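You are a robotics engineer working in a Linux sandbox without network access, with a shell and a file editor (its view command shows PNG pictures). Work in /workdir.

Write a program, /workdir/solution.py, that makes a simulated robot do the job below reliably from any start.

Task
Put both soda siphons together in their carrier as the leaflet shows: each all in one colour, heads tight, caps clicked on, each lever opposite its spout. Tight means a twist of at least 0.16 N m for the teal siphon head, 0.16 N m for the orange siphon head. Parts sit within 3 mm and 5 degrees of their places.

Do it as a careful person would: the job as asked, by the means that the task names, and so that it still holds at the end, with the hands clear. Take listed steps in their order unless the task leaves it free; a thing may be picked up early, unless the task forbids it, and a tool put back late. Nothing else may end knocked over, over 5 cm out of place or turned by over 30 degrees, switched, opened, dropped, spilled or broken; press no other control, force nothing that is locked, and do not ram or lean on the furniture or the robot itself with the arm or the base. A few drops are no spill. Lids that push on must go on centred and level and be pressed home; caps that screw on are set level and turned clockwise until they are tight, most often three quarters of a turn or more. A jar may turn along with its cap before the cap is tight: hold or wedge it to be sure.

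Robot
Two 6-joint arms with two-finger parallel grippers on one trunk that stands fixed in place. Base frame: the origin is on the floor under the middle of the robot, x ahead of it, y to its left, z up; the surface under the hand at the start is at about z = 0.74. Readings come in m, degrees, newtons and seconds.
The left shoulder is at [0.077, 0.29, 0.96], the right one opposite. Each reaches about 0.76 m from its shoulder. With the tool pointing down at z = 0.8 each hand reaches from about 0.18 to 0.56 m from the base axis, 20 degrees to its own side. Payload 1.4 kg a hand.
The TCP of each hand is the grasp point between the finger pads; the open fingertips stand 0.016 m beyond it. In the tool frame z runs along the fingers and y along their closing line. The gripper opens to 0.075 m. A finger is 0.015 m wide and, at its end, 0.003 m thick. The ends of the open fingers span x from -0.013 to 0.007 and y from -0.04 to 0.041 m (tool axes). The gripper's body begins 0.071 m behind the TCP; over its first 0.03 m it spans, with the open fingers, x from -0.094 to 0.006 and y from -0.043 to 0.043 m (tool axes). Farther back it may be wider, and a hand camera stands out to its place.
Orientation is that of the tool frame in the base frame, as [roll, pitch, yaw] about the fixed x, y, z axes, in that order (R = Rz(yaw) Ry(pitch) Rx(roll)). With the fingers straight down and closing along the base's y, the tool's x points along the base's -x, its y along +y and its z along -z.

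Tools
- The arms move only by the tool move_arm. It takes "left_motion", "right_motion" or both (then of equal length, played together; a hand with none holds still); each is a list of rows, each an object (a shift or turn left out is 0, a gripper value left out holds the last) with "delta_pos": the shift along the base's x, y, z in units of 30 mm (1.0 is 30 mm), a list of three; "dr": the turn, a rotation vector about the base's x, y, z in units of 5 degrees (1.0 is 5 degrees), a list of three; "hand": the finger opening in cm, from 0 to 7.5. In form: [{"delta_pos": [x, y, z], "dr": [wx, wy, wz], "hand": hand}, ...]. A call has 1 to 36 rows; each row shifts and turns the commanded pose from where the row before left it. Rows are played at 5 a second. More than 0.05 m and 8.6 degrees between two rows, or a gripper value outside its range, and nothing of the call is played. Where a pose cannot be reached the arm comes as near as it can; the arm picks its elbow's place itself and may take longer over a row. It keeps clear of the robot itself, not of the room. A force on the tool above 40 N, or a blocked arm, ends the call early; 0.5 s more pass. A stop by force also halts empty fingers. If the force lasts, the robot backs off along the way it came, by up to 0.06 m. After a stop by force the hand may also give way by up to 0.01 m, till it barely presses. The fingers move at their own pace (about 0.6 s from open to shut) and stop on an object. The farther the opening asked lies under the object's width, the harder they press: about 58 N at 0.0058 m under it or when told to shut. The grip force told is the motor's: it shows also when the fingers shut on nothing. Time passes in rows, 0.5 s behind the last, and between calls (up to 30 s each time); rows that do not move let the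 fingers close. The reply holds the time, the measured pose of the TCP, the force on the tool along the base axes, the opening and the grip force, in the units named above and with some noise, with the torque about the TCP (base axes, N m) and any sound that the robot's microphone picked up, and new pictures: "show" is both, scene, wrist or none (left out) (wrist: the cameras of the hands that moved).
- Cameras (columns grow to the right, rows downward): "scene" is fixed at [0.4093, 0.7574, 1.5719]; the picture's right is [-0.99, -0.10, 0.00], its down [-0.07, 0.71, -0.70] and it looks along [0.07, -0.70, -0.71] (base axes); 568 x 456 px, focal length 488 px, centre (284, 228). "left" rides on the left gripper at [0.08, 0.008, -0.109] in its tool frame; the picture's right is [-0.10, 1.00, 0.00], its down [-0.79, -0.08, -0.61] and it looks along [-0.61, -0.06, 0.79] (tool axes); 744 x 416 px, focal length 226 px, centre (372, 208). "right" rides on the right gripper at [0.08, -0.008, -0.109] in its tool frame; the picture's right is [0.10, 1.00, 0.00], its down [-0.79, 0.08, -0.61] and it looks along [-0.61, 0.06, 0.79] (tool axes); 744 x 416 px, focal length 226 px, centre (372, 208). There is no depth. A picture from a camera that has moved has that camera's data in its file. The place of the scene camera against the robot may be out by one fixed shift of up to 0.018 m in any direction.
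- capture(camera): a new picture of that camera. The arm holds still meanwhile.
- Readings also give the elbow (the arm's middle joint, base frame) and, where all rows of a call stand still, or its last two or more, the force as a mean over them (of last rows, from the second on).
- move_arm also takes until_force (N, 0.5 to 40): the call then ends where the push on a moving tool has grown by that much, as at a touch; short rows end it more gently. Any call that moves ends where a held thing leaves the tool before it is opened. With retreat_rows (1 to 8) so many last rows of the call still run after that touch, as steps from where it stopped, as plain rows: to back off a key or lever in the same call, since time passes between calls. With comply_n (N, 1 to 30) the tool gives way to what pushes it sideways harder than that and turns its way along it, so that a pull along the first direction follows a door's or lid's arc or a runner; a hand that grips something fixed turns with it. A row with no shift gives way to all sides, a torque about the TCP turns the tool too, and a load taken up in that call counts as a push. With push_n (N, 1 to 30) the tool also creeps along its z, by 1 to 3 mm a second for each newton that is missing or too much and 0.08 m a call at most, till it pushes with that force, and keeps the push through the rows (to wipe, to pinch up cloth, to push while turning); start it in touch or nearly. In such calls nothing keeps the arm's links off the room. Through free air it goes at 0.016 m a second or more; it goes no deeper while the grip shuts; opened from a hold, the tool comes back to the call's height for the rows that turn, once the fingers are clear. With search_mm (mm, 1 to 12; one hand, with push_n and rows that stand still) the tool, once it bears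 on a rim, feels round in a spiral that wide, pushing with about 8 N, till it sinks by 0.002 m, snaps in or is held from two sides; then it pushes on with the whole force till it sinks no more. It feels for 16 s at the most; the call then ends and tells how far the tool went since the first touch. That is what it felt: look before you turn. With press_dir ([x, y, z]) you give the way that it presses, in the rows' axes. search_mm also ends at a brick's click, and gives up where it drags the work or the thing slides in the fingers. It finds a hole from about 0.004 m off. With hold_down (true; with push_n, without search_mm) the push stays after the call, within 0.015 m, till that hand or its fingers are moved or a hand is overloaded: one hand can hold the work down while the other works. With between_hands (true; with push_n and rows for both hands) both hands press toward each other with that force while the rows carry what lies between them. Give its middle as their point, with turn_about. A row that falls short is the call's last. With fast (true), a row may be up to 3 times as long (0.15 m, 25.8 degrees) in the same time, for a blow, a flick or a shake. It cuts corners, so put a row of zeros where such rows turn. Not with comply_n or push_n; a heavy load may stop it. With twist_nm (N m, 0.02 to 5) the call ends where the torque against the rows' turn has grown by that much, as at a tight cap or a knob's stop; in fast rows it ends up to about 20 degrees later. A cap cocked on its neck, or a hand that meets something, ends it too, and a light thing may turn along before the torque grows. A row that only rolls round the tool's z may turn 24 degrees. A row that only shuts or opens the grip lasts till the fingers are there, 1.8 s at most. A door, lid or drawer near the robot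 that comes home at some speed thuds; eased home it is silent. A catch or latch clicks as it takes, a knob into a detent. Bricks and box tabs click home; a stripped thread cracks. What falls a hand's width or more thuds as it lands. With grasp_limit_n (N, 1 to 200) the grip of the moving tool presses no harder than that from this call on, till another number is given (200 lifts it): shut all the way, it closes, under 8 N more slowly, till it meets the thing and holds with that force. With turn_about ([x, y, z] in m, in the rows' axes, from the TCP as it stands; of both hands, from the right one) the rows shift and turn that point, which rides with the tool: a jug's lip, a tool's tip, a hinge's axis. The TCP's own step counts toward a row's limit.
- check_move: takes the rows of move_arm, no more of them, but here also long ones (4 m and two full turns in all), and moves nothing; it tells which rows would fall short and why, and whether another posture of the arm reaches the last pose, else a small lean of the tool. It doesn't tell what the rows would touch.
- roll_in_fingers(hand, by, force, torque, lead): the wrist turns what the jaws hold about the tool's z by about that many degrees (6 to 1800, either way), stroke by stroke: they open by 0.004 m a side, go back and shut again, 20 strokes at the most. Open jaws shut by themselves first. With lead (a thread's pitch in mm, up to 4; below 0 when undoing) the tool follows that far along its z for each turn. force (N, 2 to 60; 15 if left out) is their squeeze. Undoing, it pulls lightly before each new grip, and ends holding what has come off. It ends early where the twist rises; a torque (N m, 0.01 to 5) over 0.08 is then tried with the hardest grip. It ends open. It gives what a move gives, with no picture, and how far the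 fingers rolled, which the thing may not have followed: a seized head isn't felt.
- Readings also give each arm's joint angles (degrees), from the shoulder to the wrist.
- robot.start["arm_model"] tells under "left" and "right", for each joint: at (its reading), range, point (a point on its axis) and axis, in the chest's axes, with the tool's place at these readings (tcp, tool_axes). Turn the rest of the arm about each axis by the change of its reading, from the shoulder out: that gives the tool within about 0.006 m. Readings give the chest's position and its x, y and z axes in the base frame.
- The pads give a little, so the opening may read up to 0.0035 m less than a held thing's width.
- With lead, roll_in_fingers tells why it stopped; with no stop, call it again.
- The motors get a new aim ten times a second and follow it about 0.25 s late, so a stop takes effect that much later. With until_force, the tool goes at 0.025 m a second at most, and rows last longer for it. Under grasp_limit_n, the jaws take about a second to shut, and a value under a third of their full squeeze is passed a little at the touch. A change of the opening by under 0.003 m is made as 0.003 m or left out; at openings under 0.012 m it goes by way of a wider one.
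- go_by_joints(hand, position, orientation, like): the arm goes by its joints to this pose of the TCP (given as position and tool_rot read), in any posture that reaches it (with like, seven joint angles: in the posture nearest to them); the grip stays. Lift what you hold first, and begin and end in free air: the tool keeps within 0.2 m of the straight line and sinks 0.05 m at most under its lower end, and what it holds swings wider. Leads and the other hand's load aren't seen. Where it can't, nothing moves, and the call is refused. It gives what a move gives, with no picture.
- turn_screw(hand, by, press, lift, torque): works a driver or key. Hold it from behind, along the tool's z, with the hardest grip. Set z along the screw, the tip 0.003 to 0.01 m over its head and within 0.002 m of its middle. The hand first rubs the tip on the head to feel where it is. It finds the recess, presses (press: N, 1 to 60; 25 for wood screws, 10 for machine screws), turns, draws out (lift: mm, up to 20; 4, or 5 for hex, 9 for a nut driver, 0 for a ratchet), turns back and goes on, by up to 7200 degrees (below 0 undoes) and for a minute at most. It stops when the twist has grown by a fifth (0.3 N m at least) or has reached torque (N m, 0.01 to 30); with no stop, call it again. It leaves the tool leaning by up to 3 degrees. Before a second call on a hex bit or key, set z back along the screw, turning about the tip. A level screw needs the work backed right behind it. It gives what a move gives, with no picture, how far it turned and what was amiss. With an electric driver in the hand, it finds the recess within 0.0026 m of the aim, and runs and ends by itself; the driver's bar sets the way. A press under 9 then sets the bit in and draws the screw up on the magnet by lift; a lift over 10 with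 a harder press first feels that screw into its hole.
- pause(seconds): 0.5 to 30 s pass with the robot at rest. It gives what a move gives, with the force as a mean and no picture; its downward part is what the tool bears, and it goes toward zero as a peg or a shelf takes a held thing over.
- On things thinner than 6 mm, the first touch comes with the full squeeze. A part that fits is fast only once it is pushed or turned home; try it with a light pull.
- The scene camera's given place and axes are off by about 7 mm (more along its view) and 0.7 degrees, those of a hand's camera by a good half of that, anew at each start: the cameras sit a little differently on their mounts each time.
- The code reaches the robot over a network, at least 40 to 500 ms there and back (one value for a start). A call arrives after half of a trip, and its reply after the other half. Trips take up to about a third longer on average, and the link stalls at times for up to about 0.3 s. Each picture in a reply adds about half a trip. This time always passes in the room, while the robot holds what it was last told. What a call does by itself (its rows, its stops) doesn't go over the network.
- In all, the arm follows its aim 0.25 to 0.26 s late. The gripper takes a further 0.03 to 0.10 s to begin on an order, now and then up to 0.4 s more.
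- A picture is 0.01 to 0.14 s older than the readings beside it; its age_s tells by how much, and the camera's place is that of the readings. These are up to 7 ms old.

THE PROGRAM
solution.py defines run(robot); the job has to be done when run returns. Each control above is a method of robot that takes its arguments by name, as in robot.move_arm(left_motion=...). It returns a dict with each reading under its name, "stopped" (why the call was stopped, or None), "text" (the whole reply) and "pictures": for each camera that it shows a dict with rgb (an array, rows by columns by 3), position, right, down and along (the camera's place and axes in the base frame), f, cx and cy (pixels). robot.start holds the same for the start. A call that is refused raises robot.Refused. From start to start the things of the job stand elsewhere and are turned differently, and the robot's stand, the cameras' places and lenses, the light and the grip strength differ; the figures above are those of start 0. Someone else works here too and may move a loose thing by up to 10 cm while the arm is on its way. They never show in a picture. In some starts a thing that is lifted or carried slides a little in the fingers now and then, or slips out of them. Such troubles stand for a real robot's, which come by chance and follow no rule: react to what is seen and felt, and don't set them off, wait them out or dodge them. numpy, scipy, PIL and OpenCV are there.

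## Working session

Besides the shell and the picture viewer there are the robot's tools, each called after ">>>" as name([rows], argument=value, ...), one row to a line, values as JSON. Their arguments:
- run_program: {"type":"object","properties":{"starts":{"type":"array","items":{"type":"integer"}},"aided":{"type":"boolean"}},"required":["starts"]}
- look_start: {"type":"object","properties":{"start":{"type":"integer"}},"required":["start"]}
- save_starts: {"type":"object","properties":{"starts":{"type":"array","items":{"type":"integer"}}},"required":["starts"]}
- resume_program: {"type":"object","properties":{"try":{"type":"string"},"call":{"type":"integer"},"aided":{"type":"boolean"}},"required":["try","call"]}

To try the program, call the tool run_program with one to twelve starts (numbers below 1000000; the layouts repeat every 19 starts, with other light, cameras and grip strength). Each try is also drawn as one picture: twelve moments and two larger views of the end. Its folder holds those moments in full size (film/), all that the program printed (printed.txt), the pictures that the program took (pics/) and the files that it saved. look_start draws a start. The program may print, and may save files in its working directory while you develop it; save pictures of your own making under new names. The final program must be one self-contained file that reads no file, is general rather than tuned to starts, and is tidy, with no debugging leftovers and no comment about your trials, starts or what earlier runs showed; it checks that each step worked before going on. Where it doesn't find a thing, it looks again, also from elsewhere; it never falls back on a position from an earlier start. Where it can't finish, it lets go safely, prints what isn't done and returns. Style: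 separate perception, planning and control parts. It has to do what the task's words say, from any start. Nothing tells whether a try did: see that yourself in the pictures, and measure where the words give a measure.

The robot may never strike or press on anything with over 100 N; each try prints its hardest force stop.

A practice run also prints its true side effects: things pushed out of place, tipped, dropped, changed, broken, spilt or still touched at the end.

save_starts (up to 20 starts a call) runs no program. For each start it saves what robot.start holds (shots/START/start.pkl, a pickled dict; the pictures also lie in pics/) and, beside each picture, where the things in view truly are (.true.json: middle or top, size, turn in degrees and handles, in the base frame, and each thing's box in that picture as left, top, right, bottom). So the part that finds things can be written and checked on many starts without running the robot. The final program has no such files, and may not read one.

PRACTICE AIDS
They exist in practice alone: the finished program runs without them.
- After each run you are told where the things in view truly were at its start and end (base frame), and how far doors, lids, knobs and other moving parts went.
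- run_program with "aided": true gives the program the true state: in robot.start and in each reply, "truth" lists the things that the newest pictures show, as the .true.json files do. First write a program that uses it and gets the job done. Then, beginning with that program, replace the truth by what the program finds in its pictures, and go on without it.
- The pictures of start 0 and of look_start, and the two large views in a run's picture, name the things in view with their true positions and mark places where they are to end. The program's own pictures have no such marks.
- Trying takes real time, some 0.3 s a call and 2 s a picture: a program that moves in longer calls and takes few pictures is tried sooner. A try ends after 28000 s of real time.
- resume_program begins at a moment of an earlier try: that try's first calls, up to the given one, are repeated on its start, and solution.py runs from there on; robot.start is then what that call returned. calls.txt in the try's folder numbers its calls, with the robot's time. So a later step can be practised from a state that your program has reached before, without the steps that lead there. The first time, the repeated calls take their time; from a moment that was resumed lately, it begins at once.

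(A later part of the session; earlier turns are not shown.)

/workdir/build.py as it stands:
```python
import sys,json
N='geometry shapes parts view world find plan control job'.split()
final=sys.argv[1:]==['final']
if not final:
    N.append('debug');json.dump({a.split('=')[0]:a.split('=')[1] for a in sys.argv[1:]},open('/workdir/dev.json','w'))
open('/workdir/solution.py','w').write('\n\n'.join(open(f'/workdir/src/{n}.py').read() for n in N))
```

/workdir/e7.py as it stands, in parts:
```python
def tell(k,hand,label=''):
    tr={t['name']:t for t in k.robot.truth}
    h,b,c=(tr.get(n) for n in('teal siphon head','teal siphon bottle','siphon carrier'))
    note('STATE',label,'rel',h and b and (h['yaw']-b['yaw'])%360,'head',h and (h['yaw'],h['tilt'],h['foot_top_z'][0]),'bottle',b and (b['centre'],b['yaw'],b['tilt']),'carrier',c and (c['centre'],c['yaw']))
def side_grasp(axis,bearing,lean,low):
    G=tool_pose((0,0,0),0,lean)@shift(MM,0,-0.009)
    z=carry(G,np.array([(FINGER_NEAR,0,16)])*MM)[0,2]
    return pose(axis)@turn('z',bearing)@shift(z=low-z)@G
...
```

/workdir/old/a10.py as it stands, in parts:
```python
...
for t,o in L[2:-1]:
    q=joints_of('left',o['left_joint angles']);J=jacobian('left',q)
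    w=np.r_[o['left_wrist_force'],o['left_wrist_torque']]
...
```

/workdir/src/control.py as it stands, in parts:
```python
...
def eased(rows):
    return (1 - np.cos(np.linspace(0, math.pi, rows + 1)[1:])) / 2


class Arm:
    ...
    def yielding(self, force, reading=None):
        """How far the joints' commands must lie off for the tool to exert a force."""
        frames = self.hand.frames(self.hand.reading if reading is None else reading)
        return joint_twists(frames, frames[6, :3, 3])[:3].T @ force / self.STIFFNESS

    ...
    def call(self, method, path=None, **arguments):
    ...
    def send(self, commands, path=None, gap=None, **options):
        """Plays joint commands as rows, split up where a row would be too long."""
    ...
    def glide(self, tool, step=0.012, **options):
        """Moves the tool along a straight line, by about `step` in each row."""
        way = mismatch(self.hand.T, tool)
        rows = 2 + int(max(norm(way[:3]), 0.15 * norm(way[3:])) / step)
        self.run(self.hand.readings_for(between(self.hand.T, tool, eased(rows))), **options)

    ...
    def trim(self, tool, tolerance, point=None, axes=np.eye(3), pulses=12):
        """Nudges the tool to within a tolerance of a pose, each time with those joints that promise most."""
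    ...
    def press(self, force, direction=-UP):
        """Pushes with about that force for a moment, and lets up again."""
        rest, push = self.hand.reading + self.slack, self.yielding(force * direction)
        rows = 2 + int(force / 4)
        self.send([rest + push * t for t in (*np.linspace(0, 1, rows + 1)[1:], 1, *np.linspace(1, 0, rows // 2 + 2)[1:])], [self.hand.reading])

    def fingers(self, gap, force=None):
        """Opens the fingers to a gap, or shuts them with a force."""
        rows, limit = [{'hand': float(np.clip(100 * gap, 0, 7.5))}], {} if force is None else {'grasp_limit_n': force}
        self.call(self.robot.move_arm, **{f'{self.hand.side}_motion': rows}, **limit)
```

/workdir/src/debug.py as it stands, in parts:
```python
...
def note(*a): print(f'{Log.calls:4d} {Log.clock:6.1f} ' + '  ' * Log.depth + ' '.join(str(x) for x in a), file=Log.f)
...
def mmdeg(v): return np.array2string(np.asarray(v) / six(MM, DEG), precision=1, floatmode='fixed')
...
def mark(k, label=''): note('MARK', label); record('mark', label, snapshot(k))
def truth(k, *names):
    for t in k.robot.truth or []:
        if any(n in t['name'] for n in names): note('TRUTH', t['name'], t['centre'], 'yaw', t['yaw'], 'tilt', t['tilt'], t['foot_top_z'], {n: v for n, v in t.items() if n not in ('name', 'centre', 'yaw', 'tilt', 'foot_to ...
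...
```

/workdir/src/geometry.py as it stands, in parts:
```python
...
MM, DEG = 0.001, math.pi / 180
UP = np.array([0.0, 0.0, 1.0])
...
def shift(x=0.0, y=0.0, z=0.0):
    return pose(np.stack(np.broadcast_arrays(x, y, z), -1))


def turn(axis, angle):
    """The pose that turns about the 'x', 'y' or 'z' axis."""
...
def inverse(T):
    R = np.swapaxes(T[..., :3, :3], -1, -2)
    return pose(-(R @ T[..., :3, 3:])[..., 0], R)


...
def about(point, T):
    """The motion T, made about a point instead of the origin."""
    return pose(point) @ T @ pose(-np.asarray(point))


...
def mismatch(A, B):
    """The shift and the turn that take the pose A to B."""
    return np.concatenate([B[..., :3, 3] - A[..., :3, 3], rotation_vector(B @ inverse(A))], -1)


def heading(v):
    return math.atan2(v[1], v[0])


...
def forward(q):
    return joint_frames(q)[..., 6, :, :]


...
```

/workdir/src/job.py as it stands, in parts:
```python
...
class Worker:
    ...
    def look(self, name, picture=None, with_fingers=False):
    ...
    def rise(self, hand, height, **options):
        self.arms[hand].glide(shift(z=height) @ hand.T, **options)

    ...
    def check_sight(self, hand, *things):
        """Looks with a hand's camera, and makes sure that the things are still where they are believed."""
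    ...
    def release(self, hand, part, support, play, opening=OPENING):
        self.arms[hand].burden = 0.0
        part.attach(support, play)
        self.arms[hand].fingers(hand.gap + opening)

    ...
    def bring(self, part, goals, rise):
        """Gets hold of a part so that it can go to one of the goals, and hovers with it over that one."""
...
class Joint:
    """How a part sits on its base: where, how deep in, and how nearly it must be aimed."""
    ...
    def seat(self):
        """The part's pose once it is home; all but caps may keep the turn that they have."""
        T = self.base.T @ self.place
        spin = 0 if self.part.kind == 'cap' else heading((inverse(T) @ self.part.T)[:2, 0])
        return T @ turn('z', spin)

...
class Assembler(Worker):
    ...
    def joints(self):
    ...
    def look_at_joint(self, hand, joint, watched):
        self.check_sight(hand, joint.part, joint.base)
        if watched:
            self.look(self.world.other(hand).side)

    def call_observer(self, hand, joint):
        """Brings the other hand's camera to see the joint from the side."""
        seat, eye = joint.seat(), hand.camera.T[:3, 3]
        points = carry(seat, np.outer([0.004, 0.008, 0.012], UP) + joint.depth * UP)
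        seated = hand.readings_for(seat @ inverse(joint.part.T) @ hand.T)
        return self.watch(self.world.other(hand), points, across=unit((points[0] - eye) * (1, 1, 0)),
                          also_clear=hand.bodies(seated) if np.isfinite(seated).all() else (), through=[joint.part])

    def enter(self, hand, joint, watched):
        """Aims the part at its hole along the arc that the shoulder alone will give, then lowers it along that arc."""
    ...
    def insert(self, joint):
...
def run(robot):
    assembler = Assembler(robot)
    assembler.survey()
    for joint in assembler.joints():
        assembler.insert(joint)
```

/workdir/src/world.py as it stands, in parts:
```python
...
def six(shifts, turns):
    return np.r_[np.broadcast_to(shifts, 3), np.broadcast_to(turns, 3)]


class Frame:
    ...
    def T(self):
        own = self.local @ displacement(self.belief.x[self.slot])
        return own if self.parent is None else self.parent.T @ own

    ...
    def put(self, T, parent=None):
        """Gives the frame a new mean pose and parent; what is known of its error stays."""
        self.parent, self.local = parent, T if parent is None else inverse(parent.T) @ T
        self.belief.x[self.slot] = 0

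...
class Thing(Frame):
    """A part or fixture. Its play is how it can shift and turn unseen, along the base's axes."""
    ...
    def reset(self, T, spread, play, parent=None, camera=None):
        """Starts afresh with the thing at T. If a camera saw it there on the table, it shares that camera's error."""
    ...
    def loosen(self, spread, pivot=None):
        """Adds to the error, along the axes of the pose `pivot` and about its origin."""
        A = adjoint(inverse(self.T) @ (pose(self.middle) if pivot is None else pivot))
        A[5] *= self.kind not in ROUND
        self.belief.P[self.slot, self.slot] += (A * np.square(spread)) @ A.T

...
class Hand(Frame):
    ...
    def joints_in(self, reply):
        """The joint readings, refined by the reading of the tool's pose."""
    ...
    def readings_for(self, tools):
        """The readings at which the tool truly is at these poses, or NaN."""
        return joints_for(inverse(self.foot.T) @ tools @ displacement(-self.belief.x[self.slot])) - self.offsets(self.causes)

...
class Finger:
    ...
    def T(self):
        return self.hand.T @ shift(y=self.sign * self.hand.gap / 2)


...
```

```bash
cd /workdir && cat > e8.py <<'EOF'
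exec(open('/workdir/e7.py').read().split('def script')[0])
def script(k):
    w=k.world;js=k.joints();j=js[6];part=j.part;hand=w.hands['left'];arm=k.arms[hand]
    lean=75*DEG;now=heading(hand.T[:2,2])
    arm.trim(side_grasp(part.T[:3,3],now,lean,0.040),six(MM,2*DEG))
    arm.fingers(0,40)
    def say(r,l): note(l,'F',r['left_wrist_force'],'M',r['left_wrist_torque'],'pos',r['left_position'],r['left_tool_rot'],'lag',(arm.command-hand.reading)/DEG,mmdeg(mismatch(forward(hand.reading),forward(arm.command))))
    def still(l): say(arm.send([arm.command]*2,[hand.reading]),l)
    for p,o in ((10,{}),(12,{}),(16,{}),(20,dict(push_n=20,press_dir=[0,0,-1]))):
        rest,push=hand.reading+arm.slack,arm.yielding(-p*UP);note('PRESS',p,o)
        try:
            r=arm.send([rest+push*t for t in (*np.linspace(0,1,3+int(p/3))[1:],*[1]*10)],[hand.reading],**o);say(r,'held')
            if o:
                still('after');still('after');break
            arm.send([rest+push*t for t in np.linspace(1,0,6)[1:]],[hand.reading])
        except Setback as e: note('stopped',e)
        still('after')
    k.look('left');tell(k,hand)
EOF
python3 build.py script=e8.py resume=020_start0:500
```

```text
(no output)
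```

>>> resume_program(try="020_start0", call=500, aided=true)

```text
start 0: the program ran to its end; ended at 996 s after 24 calls; force stops 0; side effects: soda head0 is still touched; picture: runs/021_start0/film.png
truly, at the start (base frame, m): teal siphon bottle middle [0.461, 0.403, 0.817], turned -59.0 degrees; rubber neck seal middle [0.484, 0.303, 0.747], turned 65.0 degrees; dip tube middle [0.479, -0.183, 0.819], turned -115.0 degrees; brass valve pin middle [0.449, 0.036, 0.756], turned 96.0 degrees; orange siphon bottle middle [0.564, 0.221, 0.817], turned 79.0 degrees; rubber neck seal middle [0.41, 0.047, 0.747], turned 91.0 degrees; dip tube middle [0.452, -0.241, 0.819], turned -115.0 degrees; brass valve pin middle [0.545, -0.345, 0.756], turned 4.0 degrees; teal siphon head middle [0.625, -0.257, 0.756], turned 91.0 degrees; teal lever cap middle [0.635, -0.171, 0.754], turned 176.0 degrees; orange siphon head middle [0.687, -0.354, 0.756], turned 22.0 degrees; orange lever cap middle [0.454, -0.34, 0.754], turned 94.0 degrees; siphon carrier middle [0.55, 0.02, 0.762], turned -90.0 degrees; tube stand middle [0.466, -0.212, 0.769], turned -115.0 degrees
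truly, at the end (base frame, m): teal siphon bottle middle [0.556, 0.081, 0.832], turned 132.0 degrees; brass valve pin middle [0.449, 0.036, 0.756], turned 96.0 degrees; orange siphon bottle middle [0.551, -0.042, 0.829], turned 48.0 degrees; rubber neck seal middle [0.41, 0.047, 0.747], turned 91.0 degrees; dip tube middle [0.452, -0.24, 0.819], turned -115.0 degrees; brass valve pin middle [0.545, -0.345, 0.756], turned 4.0 degrees; teal siphon head middle [0.558, 0.066, 0.927], turned -18.0 degrees; teal lever cap middle [0.635, -0.171, 0.754], turned 176.0 degrees; orange siphon head middle [0.687, -0.354, 0.756], turned 22.0 degrees; orange lever cap middle [0.454, -0.34, 0.754], turned 94.0 degrees; siphon carrier middle [0.55, 0.02, 0.762], turned -90.0 degrees; soda siphon leaflet middle [0.845, -0.022, 0.873], turned -110.0 degrees; tube stand middle [0.466, -0.211, 0.769], turned -115.0 degrees

524 calls, 996 s, real 90 s, cpu 3 s, 160 MB
```

```bash
cd /workdir; cut -c1-260 runs/021_start0/log.txt
```

```text
 500  957.9 RESUMED 020_start0 500 snapshot of 500 [array([ 0. ,  0.1, -0. , -0. , -0. ,  0. ]), array([-0. ,  0.1, -0. , -0.1, -0. ,  0. ])]
 512  970.9 trim 12 calls [-0.1 -0.8  3.0  0.1 -0.8 -0.0] -> [-0.6  0.1  5.1 -1.9  0.9 -1.9] False
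 513  972.3 fingers (0, 40) 31.2
 513  972.3 PRESS 10 {}
 514  975.9 held F [-6.1, 3.2, 13.2] M [0.0, 0.18, -0.03] pos [0.5364, 0.0771, 0.9488] [-164.1, 77.5, -162.2] lag [ 0.27  2.11  3.29 10.02 -1.82 -0.31] [-32.1  19.8 -72.1   8.5  13.1  -1.5]
 516  978.5 after F [-2.7, 2.2, 2.6] M [0.05, 0.08, 0.01] pos [0.5381, 0.0791, 0.9539] [-161.0, 78.1, -158.7] lag [ 0.13 -1.06  0.57 -0.49 -0.43 -0.31] [-0.9  1.0  6.8 -0.3 -0.7 -0.3]
 516  978.5 PRESS 12 {}
 517  982.3 held F [-6.3, 2.4, 14.7] M [0.03, 0.15, -0.02] pos [0.5387, 0.0768, 0.9474] [-164.5, 77.7, -162.3] lag [ 0.24  2.69  4.1  11.81 -1.88 -0.09] [-40.7  25.1 -86.7  10.0  15.7  -1.5]
 519  985.0 after F [-1.6, 1.5, 2.8] M [0.07, 0.18, -0.05] pos [0.5403, 0.0783, 0.9543] [-160.4, 78.5, -157.6] lag [ 0.24 -1.1   0.87 -0.68 -0.47 -0.15] [-1.3  2.2  5.8 -0.5 -0.7 -0.2]
 519  985.0 PRESS 16 {}
 520  989.5   TEXT ['stopped in row 17 (left hand): the arm was blocked; the commanded pose is now the measured one']
 520  989.5 stopped stopped in row 17 (left hand): the arm was blocked; the commanded pose is now the measured one
 521  990.5 after F [-1.4, 1.7, 1.5] M [0.01, 0.16, -0.05] pos [0.5423, 0.0756, 0.9548] [-160.5, 78.9, -157.2] lag [ 0.02  0.1  -0.02  0.06 -0.09  0.01] [ 0.1 -0.1 -0.9  0.1  0.1 -0.1]
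 521  990.5 PRESS 20 {'push_n': 20, 'press_dir': [0, 0, -1]}
 522  995.2   TEXT ['stopped in row 18 (left hand): the arm was blocked; the commanded pose is now the measured one']
 522  995.2 stopped stopped in row 18 (left hand): the arm was blocked; the commanded pose is now the measured one
 523  996.2 after F [-3.6, 2.1, 3.6] M [0.08, -0.02, 0.03] pos [0.5478, 0.0754, 0.9546] [-146.4, 81.7, -142.6] lag [-0.01  0.01  0.06  0.12 -0.05  0.02] [-0.4  0.0 -1.0  0.1  0.2 -0.1]
 524  996.2 look left cam 0.8mm 0.09deg obottle:357/98^1.1 thead:265/96^16.0 rseal:37/00 MISSED:teal bottle
 524  996.2 STATE  rel 210.0 head (-18.0, 4, 0.897) bottle ([0.556, 0.081, 0.832], 132.0, 4) carrier ([0.55, 0.02, 0.762], -90.0)
```

```bash
cd /workdir && cat > e9.py <<'EOF'
exec(open('/workdir/e7.py').read().split('def script')[0])
def script(k):
    w=k.world;js=k.joints();j=js[6];part=j.part;hand=w.hands['left'];arm=k.arms[hand]
    lean=75*DEG;now=heading(hand.T[:2,2]);hi,lo=5*DEG,-45*DEG
    def say(r,l): note(l,'F',r['left_wrist_force'],'M',r['left_wrist_torque'],'pos',r['left_position'],r['left_tool_rot'],'lag',(arm.command-hand.reading)/DEG)
    def path(a,b,low): 
        n=3+int(abs(a-b)/(5*DEG));return hand.readings_for(side_grasp(part.T[:3,3],a+(b-a)*eased(n),lean,low))
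    def resync():
        r=k.robot.pause(seconds=0.5);say(r,'before')
        q=hand.joints_in(r)
        r=arm.call(k.robot.go_by_joints,hand='left',position=r['left_position'],orientation=r['left_tool_rot'],like=r['left_joint angles'])
        arm.command=q;say(r,'resynced');say(k.robot.pause(seconds=1),'pause')
    for s,(p,grip,o) in enumerate(((20,40,dict(twist_nm=0.35)),(20,40,dict(twist_nm=0.2)),(20,40,dict(twist_nm=0.1)),(28,50,dict(twist_nm=0.25)),(30,58,{}))):
        arm.run(path(now,hi,0.043))
        k.look('left')
        arm.trim(side_grasp(part.T[:3,3],hi,lean,0.041),six(MM,2*DEG))
        arm.fingers(0,grip)
        c=part.T[:3,3];note('SWING',p,grip,o);stopped=False
        try: arm.run(np.vstack([[hand.reading]*4,path(hi,lo,0.041)]),push=p,free=False,**o)
        except Setback as e: note('stopped',e);stopped=True
        now=heading(hand.T[:2,2])
        part.put(about(c,turn('z',now-hi))@part.T,j.base)
        arm.fingers(0.047)
        if stopped: resync()
        part.loosen(six(MM,(2*DEG,2*DEG,8*DEG)));j.base.loosen(six(0.7*MM,0.2*DEG));w.carrier.loosen(w.carrier.play)
        k.look('left');tell(k,hand,f'swung {p} {(now-hi)/DEG:.0f}')
        mark(k,s)
    say(k.robot.pause(seconds=1),'pause');resync()
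EOF
python3 build.py script=e9.py resume=018_start0:345
```

```text
(no output)
```

>>> resume_program(try="018_start0", call=345, aided=true)

```text
start 0: the program ran to its end; ended at 741 s after 50 calls; force stops 0; side effects: none; picture: runs/022_start0/film.png
truly, at the start (base frame, m): teal siphon bottle middle [0.461, 0.403, 0.817], turned -59.0 degrees; rubber neck seal middle [0.484, 0.303, 0.747], turned 65.0 degrees; dip tube middle [0.479, -0.183, 0.819], turned -115.0 degrees; brass valve pin middle [0.449, 0.036, 0.756], turned 96.0 degrees; orange siphon bottle middle [0.564, 0.221, 0.817], turned 79.0 degrees; rubber neck seal middle [0.41, 0.047, 0.747], turned 91.0 degrees; dip tube middle [0.452, -0.241, 0.819], turned -115.0 degrees; brass valve pin middle [0.545, -0.345, 0.756], turned 4.0 degrees; teal siphon head middle [0.625, -0.257, 0.756], turned 91.0 degrees; teal lever cap middle [0.635, -0.171, 0.754], turned 176.0 degrees; orange siphon head middle [0.687, -0.354, 0.756], turned 22.0 degrees; orange lever cap middle [0.454, -0.34, 0.754], turned 94.0 degrees; siphon carrier middle [0.55, 0.02, 0.762], turned -90.0 degrees; tube stand middle [0.466, -0.212, 0.769], turned -115.0 degrees
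truly, at the end (base frame, m): teal siphon bottle middle [0.55, 0.083, 0.829], turned 156.0 degrees; brass valve pin middle [0.449, 0.036, 0.756], turned 96.0 degrees; orange siphon bottle middle [0.551, -0.042, 0.829], turned 48.0 degrees; rubber neck seal middle [0.41, 0.047, 0.747], turned 91.0 degrees; dip tube middle [0.452, -0.24, 0.819], turned -115.0 degrees; brass valve pin middle [0.545, -0.345, 0.756], turned 4.0 degrees; teal siphon head middle [0.551, 0.067, 0.925], turned 6.0 degrees; teal lever cap middle [0.635, -0.171, 0.754], turned 176.0 degrees; orange siphon head middle [0.687, -0.354, 0.756], turned 22.0 degrees; orange lever cap middle [0.454, -0.34, 0.754], turned 94.0 degrees; siphon carrier middle [0.55, 0.02, 0.762], turned -90.0 degrees; soda siphon leaflet middle [0.845, -0.022, 0.873], turned -110.0 degrees; tube stand middle [0.466, -0.211, 0.769], turned -115.0 degrees

395 calls, 741 s, real 221 s, cpu 7 s, 300 MB
```

```bash
cd /workdir; cut -c1-260 runs/022_start0/log.txt | grep -v "look left"
```

```text
 345  658.5 RESUMED 018_start0 345 snapshot of 345 [array([ 0. ,  0.1, -0. , -0. ,  0. , -0. ]), array([ 0.1,  0.1, -0. , -0.1,  0. ,  0. ])]
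 346  663.6 run left 14 rows miss [-0.1  0.2  0.2 -0.6  0.3 -0.2] [-0.1  0.5 -1.3  0.2 -0.2  0.2]
 348  665.0 trim 1 calls [ 0.4  1.1 -0.5 -0.2  0.1  0.3] -> [ 0.2  0.6 -0.5 -0.2  0.1  0.2] True
 349  666.7 fingers (0, 40) 31.2
 349  666.7 SWING 20 40 {'twist_nm': 0.35}
 350  673.5 run left 17 rows miss [ 0.1 -0.  -0.4  0.7 -0.1  0.3] [ 0.3  0.0  0.4 -0.2  0.5  0.1]
 351  674.5 fingers (0.047,) 47.2
 352  674.5 STATE swung 20 -50 rel 216.0 head (68.0, 0, 0.897) bottle ([0.551, 0.083, 0.829], -148.0, 0) carrier ([0.55, 0.02, 0.762], -90.0)
 352  674.5 MARK 0
 353  678.6 run left 12 rows miss [-0.  -0.   0.  -0.   0.2 -0.1] [-0.2  0.4  0.1  0.2 -0.0  0.1]
 356  681.0 trim 2 calls [ 0.2  2.6 -1.9 -0.1 -0.0  0.4] -> [ 0.1  0.3 -0.2  0.1 -0.4  0.1] True
 357  682.9 fingers (0, 40) 31.2
 357  682.9 SWING 20 40 {'twist_nm': 0.2}
 358  690.5 run left 17 rows miss [ 0.  -0.1 -0.4  1.1 -0.2  0.5] [-0.6 -0.7  0.4 -0.3  0.9 -0.1]
 359  691.5 fingers (0.047,) 47.2
 360  691.5 STATE swung 20 -50 rel 209.0 head (22.0, 0, 0.897) bottle ([0.551, 0.083, 0.829], 173.0, 0) carrier ([0.55, 0.02, 0.762], -90.0)
 360  691.5 MARK 1
 361  696.2 run left 12 rows miss [ 0.   0.2 -0.4  0.3  0.2 -0.1] [ 1.0 -0.0  0.3  0.2  0.0  0.1]
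 364  698.7 trim 2 calls [-1.2  2.3 -2.1 -0.2 -0.1  0.2] -> [-0.2  0.2  0.7 -0.2 -0.3 -0.2] True
 365  700.7 fingers (0, 40) 31.2
 365  700.7 SWING 20 40 {'twist_nm': 0.1}
 366  702.0   TEXT ['stopped in row 4 (left hand): the torque grew by the amount asked; the commanded pose is now the measured one']
 366  702.0 stopped stopped in row 4 (left hand): the torque grew by the amount asked; the commanded pose is now the measured one
 367  703.0 fingers (0.047,) 47.2
 368  704.1 before F [0.0, -0.5, 0.6] M [0.02, 0.03, 0.01] pos [0.5391, 0.0788, 0.9582] [-160.7, 75.4, -156.8] lag [0. 0. 0. 0. 0. 0.]
 369  704.9 resynced F [0.3, -0.9, 0.4] M [-0.04, -0.02, 0.01] pos [0.5391, 0.0789, 0.9583] [-160.7, 75.4, -156.8] lag [-0.02  0.   -0.01 -0.01  0.06  0.01]
 370  706.5 pause F [0.6, -0.7, 0.2] M [-0.01, -0.03, 0.01] pos [0.5391, 0.0789, 0.9584] [-160.7, 75.4, -156.8] lag [-0.02  0.   -0.01 -0.01  0.06  0.01]
 371  706.5 STATE swung 20 0 rel 210.0 head (27.0, 0, 0.897) bottle ([0.551, 0.083, 0.829], 177.0, 0) carrier ([0.55, 0.02, 0.762], -90.0)
 371  706.5 MARK 2
 372  709.2 run left 3 rows miss [-0.1 -0.   0.3  0.1  0.2  0. ] [-1.5  0.8 -2.0  0.2  0.2  0.2]
 374  711.0 trim 1 calls [ 1.6 -0.3  0.5 -0.2 -0.2 -0.1] -> [ 0.3  0.2 -0.9  0.5  0.1  0.0] True
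 375  712.2 fingers (0, 50) 31.2
 375  712.2 SWING 28 50 {'twist_nm': 0.25}
 376  717.2   TEXT ['stopped in row 16 (left hand): the arm was blocked; the commanded pose is now the measured one']
 376  717.2 stopped stopped in row 16 (left hand): the arm was blocked; the commanded pose is now the measured one
 377  718.2 fingers (0.047,) 47.2
 378  719.3 before F [-0.9, -0.2, 0.7] M [-0.02, -0.06, -0.04] pos [0.5332, 0.0853, 0.9521] [-161.8, 74.7, -176.9] lag [ 0.56 -2.18  1.3   0.61 -2.18 -0.57]
 379  720.1 resynced F [-0.1, -0.7, 0.1] M [-0.01, -0.02, 0.01] pos [0.5334, 0.0857, 0.9526] [-161.8, 74.7, -176.9] lag [ 0.01  0.01  0.   -0.   -0.04 -0.02]
 380  721.7 pause F [-0.7, -0.1, -0.4] M [0.03, -0.03, 0.01] pos [0.5334, 0.0857, 0.9526] [-161.8, 74.7, -176.9] lag [ 0.01  0.01  0.   -0.   -0.04 -0.02]
 381  721.7 STATE swung 28 -21 rel 210.0 head (8.0, 0, 0.897) bottle ([0.551, 0.083, 0.829], 158.0, 0) carrier ([0.55, 0.02, 0.762], -90.0)
 381  721.7 MARK 3
 382  725.3 run left 7 rows miss [ 0.  -0.4  0.5 -0.3 -0.1 -0. ] [-1.3  0.8  1.3 -0.1 -0.2 -0.1]
 384  726.8 trim 1 calls [ 1.0  1.5 -2.7  0.1  0.1  0.3] -> [ 0.4  0.1 -0.5 -0.1 -0.1  0.2] True
 385  727.8 fingers (0, 58) 33.6
 385  727.8 SWING 30 58 {}
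 386  730.7   TEXT ['stopped in row 12 (left hand): the arm was blocked; the commanded pose is now the measured one']
 386  730.7 stopped stopped in row 12 (left hand): the arm was blocked; the commanded pose is now the measured one
 387  731.7 fingers (0.047,) 46.4
 388  732.8 before F [-3.8, 2.2, 2.5] M [-0.08, 0.04, -0.03] pos [0.5358, 0.0786, 0.9533] [-160.3, 74.6, -158.9] lag [ 0.02 -1.21  0.57  0.53 -0.17  0.24]
 389  733.6 resynced F [-0.4, 0.3, 1.2] M [0.01, 0.05, -0.05] pos [0.5362, 0.0791, 0.9542] [-160.1, 74.7, -158.6] lag [-0.    0.02 -0.02 -0.    0.03  0.02]
 390  735.2 pause F [-0.6, 0.5, 0.1] M [0.03, 0.05, 0.0] pos [0.5362, 0.0791, 0.9543] [-160.0, 74.7, -158.6] lag [-0.    0.02 -0.02 -0.    0.03  0.02]
 391  735.2 STATE swung 30 -3 rel 210.0 head (6.0, 0, 0.897) bottle ([0.55, 0.083, 0.829], 156.0, 0) carrier ([0.55, 0.02, 0.762], -90.0)
 391  735.2 MARK 4
 392  737.6 pause F [0.2, 0.8, -0.2] M [0.0, 0.0, 0.03] pos [0.5362, 0.0791, 0.9543] [-160.0, 74.7, -158.6] lag [-0.    0.02 -0.02 -0.    0.03  0.02]
 393  738.7 before F [-0.3, 0.0, 0.2] M [0.01, -0.01, -0.04] pos [0.5362, 0.0791, 0.9543] [-160.0, 74.7, -158.6] lag [-0.    0.02 -0.02 -0.    0.03  0.02]
 394  739.5 resynced F [-0.1, -0.2, 0.2] M [-0.03, -0.04, 0.02] pos [0.5365, 0.0795, 0.9544] [-160.0, 74.7, -158.6] lag [ 0.06 -0.06 -0.05 -0.03  0.03 -0.07]
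 395  741.1 pause F [-1.4, 0.4, -0.3] M [-0.01, 0.01, 0.0] pos [0.5365, 0.0795, 0.9544] [-160.0, 74.7, -158.6] lag [ 0.06 -0.06 -0.05 -0.03  0.03 -0.07]
```

```bash
cd /workdir
cat > e10.py <<'EOF'
def script(k):
    w=k.world;js=k.joints();hand=w.hands['left']
    for b,j in zip(w.bottles,js):
        s=j.seat();b.reset(s,six((MM,MM,0),0),six((0.7*MM,0.7*MM,0),0),w.carrier)
    h=w.heads[0];j=js[6];j.place=shift(z=0.145)
    h.reset(j.seat(),six(0.2*MM,(0.3*DEG,0.3*DEG,4*DEG)),Thing.FIXED,j.base)
    for t,jj in ((w.seals[0],js[2]),(w.tubes[0],js[4])): t.found=False
    k.look('left');k.rise(hand,0.05);k.look('left');truth(k,'teal siphon')
    pin=min(w.pins,key=lambda p:abs(p.T[1,3]))
    k.insert(Joint(pin,h,shift(z=0.0333),22.5,0.3))
    truth(k,'teal siphon','pin');mark(k,'pin in')
    joint=Joint(w.caps[0],h,shift(z=0.0463),19,0.3);part=joint.part
    hand=k.bring(part,joint.goals,joint.depth+0.025).hand;arm=k.arms[hand]
    k.check_sight(hand,part,joint.base)
    watched=k.call_observer(hand,joint)
    arm.glide(joint.seat()@shift(z=joint.depth+0.006)@inverse(part.T)@hand.T)
    k.look_at_joint(hand,joint,watched);mark(k,'cap above')
    joint.depth=0.0095
    arm.glide(joint.seat()@shift(z=joint.depth+0.006)@inverse(part.T)@hand.T,step=0.004)
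    k.look_at_joint(hand,joint,watched);mark(k,'cap near')
    k.enter(hand,joint,watched)
    k.look_at_joint(hand,joint,watched);truth(k,'teal');mark(k,'cap entered')
EOF
python3 build.py script=e10.py resume=022_start0:395
```

```text
(no output)
```

>>> resume_program(try="022_start0", call=395, aided=true)

```text
start 0: the program ran to its end; ended at 993 s after 181 calls; force stops 0; side effects: soda lever0 is still touched; picture: runs/023_start0/film.png
truly, at the start (base frame, m): teal siphon bottle middle [0.461, 0.403, 0.817], turned -59.0 degrees; rubber neck seal middle [0.484, 0.303, 0.747], turned 65.0 degrees; dip tube middle [0.479, -0.183, 0.819], turned -115.0 degrees; brass valve pin middle [0.449, 0.036, 0.756], turned 96.0 degrees; orange siphon bottle middle [0.564, 0.221, 0.817], turned 79.0 degrees; rubber neck seal middle [0.41, 0.047, 0.747], turned 91.0 degrees; dip tube middle [0.452, -0.241, 0.819], turned -115.0 degrees; brass valve pin middle [0.545, -0.345, 0.756], turned 4.0 degrees; teal siphon head middle [0.625, -0.257, 0.756], turned 91.0 degrees; teal lever cap middle [0.635, -0.171, 0.754], turned 176.0 degrees; orange siphon head middle [0.687, -0.354, 0.756], turned 22.0 degrees; orange lever cap middle [0.454, -0.34, 0.754], turned 94.0 degrees; siphon carrier middle [0.55, 0.02, 0.762], turned -90.0 degrees; tube stand middle [0.466, -0.212, 0.769], turned -115.0 degrees
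truly, at the end (base frame, m): teal siphon bottle middle [0.55, 0.083, 0.83], turned 156.0 degrees; orange siphon bottle middle [0.551, -0.042, 0.829], turned 48.0 degrees; rubber neck seal middle [0.41, 0.047, 0.747], turned 91.0 degrees; dip tube middle [0.452, -0.24, 0.819], turned -115.0 degrees; brass valve pin middle [0.545, -0.345, 0.756], turned 4.0 degrees; teal siphon head middle [0.551, 0.067, 0.925], turned 6.0 degrees; teal lever cap middle [0.549, 0.098, 0.962], turned 5.0 degrees; orange lever cap middle [0.454, -0.34, 0.754], turned 94.0 degrees; siphon carrier middle [0.55, 0.02, 0.762], turned -90.0 degrees; soda siphon leaflet middle [0.845, -0.022, 0.873], turned -110.0 degrees; tube stand middle [0.466, -0.211, 0.769], turned -115.0 degrees
398 brass pin; 
576 calls, 992 s, real 451 s, cpu 20 s, 363 MB
```

```bash
cd /workdir; cut -c1-220 runs/023_start0/log.txt
```

```text
 395  741.1 RESUMED 022_start0 395 snapshot of 391 [array([ 0.2, -0. , -0.1, -0. , -0. , -0.1]), array([-0.1, -0. ,  0.1, -0.1, -0. ,  0. ])]
 396  741.1 look left cam 0.3mm 0.04deg tbottle:199/94^6.4 obottle:332/98 thead:363/99^5.9
 397  744.9 run left 6 rows miss [ 0.1 -0.1 -0.   0.2  0.1 -0. ] [ 0.1  1.0  0.8  0.0 -0.0  0.1]
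 398  744.9 look left cam 0.9mm 0.07deg obottle:243/85^1.2 thead:274/98^1.0
 398  744.9 TRUTH teal siphon bottle [0.55, 0.083, 0.829] yaw 156.0 tilt 0 [0.752, 0.907] {}
 398  744.9 TRUTH teal siphon head [0.551, 0.067, 0.925] yaw 6.0 tilt 0 [0.897, 0.953] {}
 398  744.9 insert STEP brass pin
 398  744.9   take brass pin left lean 38 at [0.45 0.04 0.74] q [-35.  34. 115. -10.   1.   7.]
 399  751.6     run left 23 rows miss [-0.  -0.3  1.1 -0.1 -0.3 -0.2] [-5.4  2.5 -3.6  0.3  0.6 -0.4]
 400  751.6     look left cam 1.6mm 0.36deg wcarrier:471/99^2.2 tbottle:56/99^2.0 bstand:302/99^2.0 wtube:168/99^2.1 ohead:51/99^3.4 bpin:141/86^1.7
 401  753.2     trim 1 calls [ 4.7 -3.6  1.4 -0.4 -0.6  0.5] -> [-0.3 -0.1 -2.0  0.5  0.5  0.2] True
 402  755.5     run left 5 rows miss [ 0.2 -0.3  1.2 -1.   0.1 -0.3] [-1.6  3.9 -1.5  0.1 -0.3  0.1]
 403  755.5     look left cam 1.3mm 0.24deg wcarrier:445/98^1.4 bstand:229/98^1.4 wtube:192/99^1.3 ohead:28/99^2.0 bpin:153/87^1.3
 405  757.8     trim 2 calls [ 2.2 -4.0 -2.8 -0.3  0.2 -0.1] -> [ 0.1 -0.2 -0.3  0.8  0.6  0.2] True
 406  759.4     fingers (0, 25) 14.8
 407  761.6     run left 5 rows miss [-0.1  0.3  0.2 -0.4  0.1  0.1] [-0.6  0.1 -2.4  0.1  0.0  0.1]
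 408  761.6     look left cam 0.8mm 0.23deg wcarrier:553/99 tbottle:67/99 bstand:309/98 wtube:170/99^1.0 ohead:93/98^1.8 bpin:116/97^1.5
 410  772.8   run left 43 rows miss [ 0.   0.1 -0.1  0.3 -0.4 -0.1] [-0.9 -0.9 -0.5 -0.2  0.3 -0.3]
 411  772.8   look left cam 1.3mm 0.09deg wcarrier:186/99^1.4 tbottle:89/85^1.5 obottle:232/99^1.8 bstand:308/98^1.5 wtube:184/99^1.5 thead:313/97^1.6 ohead:120/99^2.2 ocap:38/99^1.8 bpin:114/99 bpin:62/98^2.8
 411  772.8   watch right
 412  780.1     run right 27 rows miss [ 0.1 -0.   0.6 -0.8 -0.1 -0.1] [ 0.1  0.6 -2.0  0.1 -0.1 -0.1]
 412  780.1   watching True from [-114.68 -198.9    57.63]
 413  781.9   run left 3 rows miss [-0.1 -0.1  0.6 -0.3 -0.3 -0.1] [-1.5 -1.1 -2.8 -0.0  0.3 -0.3]
 414  781.9   look left cam 0.6mm 0.06deg wcarrier:268/98 tbottle:135/85 obottle:220/99 bstand:377/97^1.1 wtube:189/99^1.1 thead:287/97 ohead:116/99^1.3 ocap:34/99^1.2 bpin:117/99 bpin:62/98^1.3
 415  781.9   look right cam 0.8mm 0.11deg tbottle:92/65 thead:233/86 bpin:80/99^3.5
 415  781.9   OFFSET [-3.1  4.5 29.0 12.1 -1.6  0.2] +- [1.7 3.2 1.0 2.1 1.4 0.3]
 415  781.9   enter 
 431  799.1     trim 16 calls [-3.4 -4.5  2.8 12.2  0.9  0.2] -> [-0.1 -0.0 -0.3  9.3 -0.3  5.3] False
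 432  799.1     look left cam 0.6mm 0.11deg wcarrier:221/98^1.1 tbottle:132/86^1.1 obottle:265/99^1.2 bstand:268/99^1.2 wtube:215/99^1.2 thead:298/96^1.1 ohead:115/99^1.7 ocap:45/99^1.3 bpin:123/98^1.5 bpin:70/97^1.5
 433  799.1     look right cam 0.3mm 0.06deg tbottle:92/65 thead:214/76 bpin:88/97
 433  799.1     OFFSET [-2.9 -4.4 25.5  1.2  3.9 -0.0] +- [0.2 0.2 0.2 0.5 0.5 0.2]
 449  816.4     trim 16 calls [-2.2  4.7 -0.4  0.6 -4.1 -0.1] -> [ 0.5 -0.1  1.3  0.4 -3.9  1.5] False
 450  816.4     look left cam 0.7mm 0.10deg wcarrier:196/98^1.2 tbottle:129/86^1.2 obottle:222/99^1.2 bstand:250/99^1.3 wtube:230/99^1.3 thead:300/96^1.1 ohead:124/99^1.7 ocap:52/99^1.4 bpin:124/98 bpin:70/98^1.6
 451  816.4     look right cam 0.2mm 0.04deg thead:221/76 bpin:87/98 MISSED:teal bottle
 451  816.4     OFFSET [ 0.1 -1.3 27.5  0.2  3.5 -0.0] +- [0.2 0.2 0.2 0.4 0.5 0.2]
 467  833.6     trim 16 calls [ 0.3  1.2  1.5 -0.4 -3.4 -0.1] -> [-1.1 -0.5  0.6 -0.3 -3.3 -0.5] False
 468  833.6     look left cam 0.4mm 0.07deg wcarrier:210/99 tbottle:113/86 obottle:237/99 bstand:256/99 wtube:220/99 thead:296/97 ohead:119/99 ocap:51/99 bpin:122/98 bpin:72/97
 469  833.6     look right cam 0.3mm 0.01deg tbottle:84/64 thead:218/87 bpin:92/97
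 469  833.6     OFFSET [-1.0 -0.3 26.7 -0.4  2.9  0.0] +- [0.2 0.2 0.2 0.3 0.4 0.2]
 485  851.0     trim 16 calls [-1.0  0.4  0.7 -0.9 -2.8 -0.1] -> [-0.3 -0.0 -0.2 -1.3 -3.1  0.7] False
 486  851.0     look left cam 0.3mm 0.07deg wcarrier:198/99 tbottle:138/86 obottle:254/99 bstand:246/99 wtube:228/99 thead:297/96 ohead:123/99 ocap:52/99 bpin:122/98 bpin:70/97
 487  851.0     look right cam 0.1mm 0.02deg tbottle:82/65 thead:218/86 bpin:94/97
 487  851.0     OFFSET [-0.4 -0.5 25.6 -0.9  3.3  0.0] +- [0.2 0.2 0.2 0.3 0.4 0.1]
 503  868.4     trim 16 calls [-0.3  0.5 -0.4 -1.5 -3.1 -0.1] -> [ 0.3 -0.3  0.6 -1.8 -3.3  0.6] False
 504  868.4     look left cam 0.3mm 0.14deg wcarrier:184/99 tbottle:134/85 obottle:265/99 bstand:235/99 wtube:212/99^1.0 thead:293/97 ohead:124/99^1.5 ocap:51/99^1.2 bpin:120/98 bpin:70/97^1.3
 505  868.4     look right cam 0.1mm 0.02deg tbottle:82/64 thead:222/76 bpin:87/98
 505  868.4     OFFSET [-0.1 -0.4 26.8 -1.3  3.4  0.0] +- [0.2 0.2 0.2 0.3 0.5 0.1]
 509  873.4   entered True [ 0.2  0.4 14.9 -0.5  4.4  0.0]
 510  873.4   look left cam 0.3mm 0.11deg wcarrier:259/99 tbottle:147/87 obottle:231/99 bstand:265/99^1.0 wtube:207/99^1.0 thead:294/97 ohead:125/99^1.2 ocap:49/99^1.2 bpin:81/99 bpin:70/97^1.2
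 511  873.4   look right cam 0.1mm 0.02deg thead:218/76 bpin:57/97 MISSED:teal bottle
 511  873.4   OFFSET [-0.1 -0.1 14.9 -0.5  4.7  0.0] +- [0.2 0.2 0.2 0.3 0.5 0.1]
 512  876.3   run left 5 rows miss [ 0.   0.  -0.3 -0.6  0.1  0.1] [ 3.2 -1.0  3.3 -0.3 -0.8  0.1]
 513  876.3   look left cam 0.5mm 0.10deg wcarrier:217/99 tbottle:153/94 obottle:312/99 bstand:216/99 wtube:46/99 thead:289/97^1.7 ohead:121/99 ocap:44/99 bpin:46/98 bpin:81/97
 514  876.3   look right cam 0.1mm 0.04deg thead:214/76 MISSED:teal bottle
 514  876.3   OFFSET [ 1.4 -0.4  2.3 -1.6 -1.2 -0.0] +- [0.5 0.3 0.2 0.4 0.7 0.2]
 515  878.4   fingers (0.0308,) 30.4
 516  880.5   run left 5 rows miss [-0.1  0.3 -0.2 -0.1  0.   0. ] [ 0.7 -1.4 -1.4  0.0  0.0 -0.1]
 517  880.5   look left cam 0.4mm 0.04deg wcarrier:78/99 tbottle:81/75 obottle:249/99 bstand:162/99 wtube:126/99 thead:279/95 ohead:133/99 ocap:58/88 bpin:52/99^2.1 bpin:80/97
 518  880.5   look right cam 0.1mm 0.01deg tbottle:82/54 thead:206/76^1.4 bpin:36/99^1.8
 518  880.5   OFFSET [ -1.6  -3.8   1.1 -11.3   6.7   0.7] +- [2.3 3.6 1.2 4.4 3.3 0.7]
 518  880.5 TRUTH teal siphon bottle [0.55, 0.083, 0.829] yaw 156.0 tilt 0 [0.752, 0.907] {}
 518  880.5 TRUTH brass valve pin [0.55, 0.083, 0.949] yaw 111.0 tilt 0 [0.933, 0.965] {}
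 518  880.5 TRUTH brass valve pin [0.545, -0.345, 0.756] yaw 4.0 tilt 0 [0.74, 0.772] {}
 518  880.5 TRUTH teal siphon head [0.551, 0.067, 0.925] yaw 6.0 tilt 0 [0.897, 0.953] {}
 518  880.5 MARK pin in
 518  880.5 take teal cap right lean 38 at [ 0.64 -0.15  0.74] q [ 8. 73. 43. 38. 28. 38.]
 519  889.6   run right 30 rows miss [ 0.1 -0.2 -0.6  0.7 -0.2  0.2] [ 0.9 -0.1  4.8 -0.2 -0.3  0.1]
 520  889.6   look right cam 0.5mm 0.14deg wcarrier:627/96 obottle:192/74 tcap:167/98
 520  889.6   trim 0 calls [-1.6 -0.4 -4.7  0.2  0.1  0.4] -> [-1.6 -0.4 -4.7  0.2  0.1  0.4] True
 521  892.2   run right 5 rows miss [ 0.2  0.3 -0.9  0.8 -0.1 -0.1] [-0.3  1.7  0.8 -0.1  0.2  0.1]
 522  892.2   look right cam 0.4mm 0.10deg wcarrier:548/95 obottle:119/75 tcap:163/87
 528  898.9   trim 6 calls [ 0.1 -1.2 -4.4  0.1 -0.2  0.0] -> [ 0.8  0.1  0.3  0.9 -0.5  0.1] True
 529  900.5   fingers (0, 25) 33.6
 530  902.7   run right 5 rows miss [ 0.   1.3 -0.4  0.1  0.  -0. ] [ -2.4  -0.2 -10.8  -0.1   1.0   0.0]
 531  902.7   look right cam 0.6mm 0.09deg wcarrier:589/96 obottle:202/74 bstand:122/99 tcap:126/98
 531  902.7 set_down teal cap right lean 36 at [0.43 0.1  0.74] q [ 51.  59.  70.  29. -26. -48.]
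 531  902.7   park left
 532  910.8     run left 30 rows miss [-0.1 -0.2 -0.1 -0.   0.6  0.3] [-0.8  1.1  1.4  0.4 -0.1  0.6]
 534  922.3   run right 46 rows miss [ 0.3 -0.3  1.2 -1.1 -0.5 -0.1] [-2.2 -0.0 -2.6 -0.2 -0.5  0.1]
 535  922.3   look right cam 1.3mm 0.21deg wcarrier:438/99^1.8 tbottle:52/99^1.9 obottle:150/98^1.8 bstand:254/99^1.5 ohead:137/99^2.3 tcap:129/99
 536  924.8   run right 5 rows miss [ 0.1 -0.   0.6 -0.5  0.1  0.1] [-1.7  0.1 -2.0  0.1  0.1  0.2]
 537  924.8   look right cam 0.5mm 0.16deg wcarrier:388/99 tbottle:29/99 obottle:118/99 bstand:169/99 ohead:142/99^1.1 tcap:130/99
 538  926.0   trim 1 calls [ 1.4  0.2 -4.0 -0.1  0.1 -0.1] -> [ 2.0  0.8  0.3 -0.4 -0.3 -0.2] True
 539  927.0   fingers (0.0496,) 49.6
 540  929.2   run right 5 rows miss [ 0.1  0.6  0.2 -0.5  0.  -0. ] [-0.9 -0.0 -6.3 -0.2  0.2  0.1]
 541  929.2   look right cam 0.6mm 0.07deg wcarrier:525/99^1.2 tbottle:46/99^1.2 obottle:140/99^1.2 bstand:270/99^1.0 ohead:142/99^1.2 tcap:163/99
 541  929.2 take teal cap left lean 45 at [0.42 0.1  0.74] q [-42.  44. 101.  29.  43.  88.]
 541  929.2   park right
 543  940.5     run right 45 rows miss [-0.2 -0.4  0.2 -0.3  0.7  0.2] [ 0.1  0.6  1.3  0.1 -0.6  0.3]
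 545  949.4   run left 35 rows miss [-0.   0.2 -0.1 -0.8  0.1  0.1] [ 2.4 -1.9 -0.8 -0.4 -0.6  0.1]
 546  949.4   look left cam 1.4mm 0.26deg wcarrier:723/96^1.3 obottle:391/86^1.2 tcap:164/76^1.5
 547  950.9   trim 1 calls [-2.1  3.8  1.0  0.7  0.4  0.6] -> [ 1.7 -1.7  1.8 -0.5 -0.5  0.5] True
 548  952.9   run left 4 rows miss [ 0.1 -0.1  0.5 -0.5 -0.  -0. ] [-0.4  0.9 -0.9 -0.1 -0.1  0.0]
 549  952.9   look left cam 0.2mm 0.29deg wcarrier:348/94^3.0 obottle:127/86^6.3 tcap:159/65
 552  956.5   trim 3 calls [-0.1 -1.1 -2.7 -0.1 -0.0  0.0] -> [ 0.6 -0.5 -0.2  0.3 -0.1 -0.1] True
 553  958.1   fingers (0, 25) 32.8
 554  960.3   run left 5 rows miss [-0.1  0.4 -0.1  0.5 -0.   0.1] [-2.0  0.7 -2.2  0.4  0.5 -0.0]
 555  960.3   look left cam 0.5mm 0.05deg wcarrier:638/96^3.3 obottle:346/84^1.1 tcap:114/76^1.2 MISSED:teal bottle
 557  971.3 run left 35 rows miss [ 0.2  0.7 -0.8  0.6  0.4 -0.1] [ 2.1  2.7 -2.6  0.5  0.2  0.4]
 558  971.3 look left cam 1.8mm 0.50deg wcarrier:147/99^4.3 tbottle:95/98^4.6 obottle:113/98^4.5 bstand:195/98^4.5 wtube:108/99^4.4 thead:292/98^5.1 tcap:118/99 ocap:30/99^5.3 bpin:48/99^5.6 bpin:39/85^5.5
 558  971.3 watch right
 559  979.8   run right 31 rows miss [-0.2  0.3  0.4  0.2  0.5 -0.1] [-0.6 -1.3 -5.9 -0.3  0.8  0.1]
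 559  979.8 watching True from [-209.87  -95.5    55.89]
 560  981.3 run left 2 rows miss [ 0.1  0.7 -0.2  0.3  0.3  0. ] [ 0.7  1.8 -5.6  0.4  0.7  0.3]
 561  981.3 look left cam 1.4mm 0.16deg wcarrier:145/99^2.1 tbottle:123/98^2.2 obottle:149/99^1.8 bstand:186/99 wtube:111/98 thead:300/98^2.0 tcap:118/99 ocap:28/99 bpin:36/99^2.2 bpin:42/99^1.0
 562  981.3 look right cam 0.8mm 0.14deg obottle:51/99^1.0 thead:210/85^1.3 tcap:88/66^1.8 bpin:30/97^1.4 MISSED:teal bottle
 562  981.3 OFFSET [-1.2  1.9 21.6 -0.6  0.6  0.3] +- [0.2 0.2 0.2 0.2 0.3 0.3]
 562  981.3 MARK cap above
 563  984.0 run left 3 rows miss [ 0.1  0.5 -0.6  0.6  0.4  0.1] [ 0.8  1.7 -1.8  0.4  0.4  0.4]
 564  984.0 look left cam 0.2mm 0.09deg wcarrier:138/99 tbottle:143/98 obottle:138/98 bstand:181/99 wtube:110/99 thead:268/99 tcap:119/99 bpin:42/98^1.1
 565  984.0 look right cam 0.1mm 0.04deg obottle:51/99 thead:187/85 tcap:86/66 MISSED:teal bottle
 565  984.0 OFFSET [-1.7  0.7 12.9 -0.4  0.4  0.3] +- [0.2 0.2 0.2 0.2 0.3 0.3]
 565  984.0 MARK cap near
 565  984.0 enter 
 569  988.7   trim 4 calls [ 0.5 -1.8 -0.2  0.4 -0.5  0.3] -> [-0.0 -0.1 -0.2 -0.0 -0.2 -0.7] True
 570  988.7   look left cam 0.1mm 0.08deg wcarrier:142/99 tbottle:139/98 obottle:135/99 bstand:175/99 wtube:108/99 thead:272/99 tcap:119/99 ocap:26/99 bpin:44/97
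 571  988.7   look right cam 0.3mm 0.04deg tbottle:86/65 obottle:51/99 thead:184/86 tcap:88/65
 571  988.7   OFFSET [ 0.0 -0.1 12.7 -0.2  0.0 -0.9] +- [0.2 0.2 0.1 0.2 0.3 0.3]
 574  992.5 entered True [-0.9 -0.1  3.6 -1.2  0.4 -0.8]
 575  992.5 look left cam 0.5mm 0.06deg wcarrier:141/99 tbottle:160/99 obottle:116/99 bstand:169/99 wtube:110/99 thead:216/99 tcap:119/99 bpin:44/98
 576  992.5 look right cam 0.1mm 0.01deg obottle:50/98 thead:154/85 tcap:84/65 MISSED:teal bottle
 576  992.5 OFFSET [-0.4  0.1  3.7 -1.1  0.4 -0.9] +- [0.2 0.2 0.1 0.2 0.3 0.3]
 576  992.5 TRUTH teal siphon bottle [0.55, 0.083, 0.83] yaw 156.0 tilt 0 [0.752, 0.907] {}
 576  992.5 TRUTH teal siphon head [0.551, 0.067, 0.925] yaw 6.0 tilt 0 [0.897, 0.953] {}
 576  992.5 TRUTH teal lever cap [0.549, 0.098, 0.962] yaw 5.0 tilt 2 [0.947, 0.977] {}
 576  992.5 MARK cap entered
```

```bash
cd /workdir && cat > e11.py <<'EOF'
def script(k):
    w=k.world;hand=w.hands['left'];arm=k.arms[hand];h=w.heads[0]
    joint=Joint(w.caps[0],h,shift(z=0.0463),9.5,0.3)
    arm.fingers(0,50)
    for f in (3,6,10,14,18,23):
        note('PRESS',f)
        arm.press(f)
        k.look_at_joint(hand,joint,False);truth(k,'teal','pin')
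    k.look('right');mark(k,'pressed')
    k.release(hand,joint.part,h,Thing.FIXED)
    k.rise(hand,0.04);k.look_at_joint(hand,joint,True);truth(k,'teal','pin');mark(k,'released')
EOF
python3 build.py script=e11.py resume=023_start0:576
```

```text
(no output)
```

>>> resume_program(try="023_start0", call=576, aided=true)

```text
start 0: the program ran to its end; ended at 1017 s after 18 calls; force stops 0; side effects: none; picture: runs/024_start0/film.png
truly, at the start (base frame, m): teal siphon bottle middle [0.461, 0.403, 0.817], turned -59.0 degrees; rubber neck seal middle [0.484, 0.303, 0.747], turned 65.0 degrees; dip tube middle [0.479, -0.183, 0.819], turned -115.0 degrees; brass valve pin middle [0.449, 0.036, 0.756], turned 96.0 degrees; orange siphon bottle middle [0.564, 0.221, 0.817], turned 79.0 degrees; rubber neck seal middle [0.41, 0.047, 0.747], turned 91.0 degrees; dip tube middle [0.452, -0.241, 0.819], turned -115.0 degrees; brass valve pin middle [0.545, -0.345, 0.756], turned 4.0 degrees; teal siphon head middle [0.625, -0.257, 0.756], turned 91.0 degrees; teal lever cap middle [0.635, -0.171, 0.754], turned 176.0 degrees; orange siphon head middle [0.687, -0.354, 0.756], turned 22.0 degrees; orange lever cap middle [0.454, -0.34, 0.754], turned 94.0 degrees; siphon carrier middle [0.55, 0.02, 0.762], turned -90.0 degrees; tube stand middle [0.466, -0.212, 0.769], turned -115.0 degrees
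truly, at the end (base frame, m): teal siphon bottle middle [0.55, 0.083, 0.829], turned 156.0 degrees; orange siphon bottle middle [0.551, -0.042, 0.829], turned 48.0 degrees; rubber neck seal middle [0.41, 0.047, 0.747], turned 91.0 degrees; dip tube middle [0.452, -0.24, 0.819], turned -115.0 degrees; brass valve pin middle [0.545, -0.345, 0.756], turned 4.0 degrees; teal siphon head middle [0.551, 0.068, 0.925], turned 6.0 degrees; teal lever cap middle [0.549, 0.098, 0.957], turned 5.0 degrees; orange lever cap middle [0.454, -0.34, 0.754], turned 94.0 degrees; siphon carrier middle [0.55, 0.02, 0.762], turned -90.0 degrees; soda siphon leaflet middle [0.845, -0.022, 0.873], turned -110.0 degrees; tube stand middle [0.466, -0.211, 0.769], turned -115.0 degrees

594 calls, 1016 s, real 101 s, cpu 4 s, 272 MB
```

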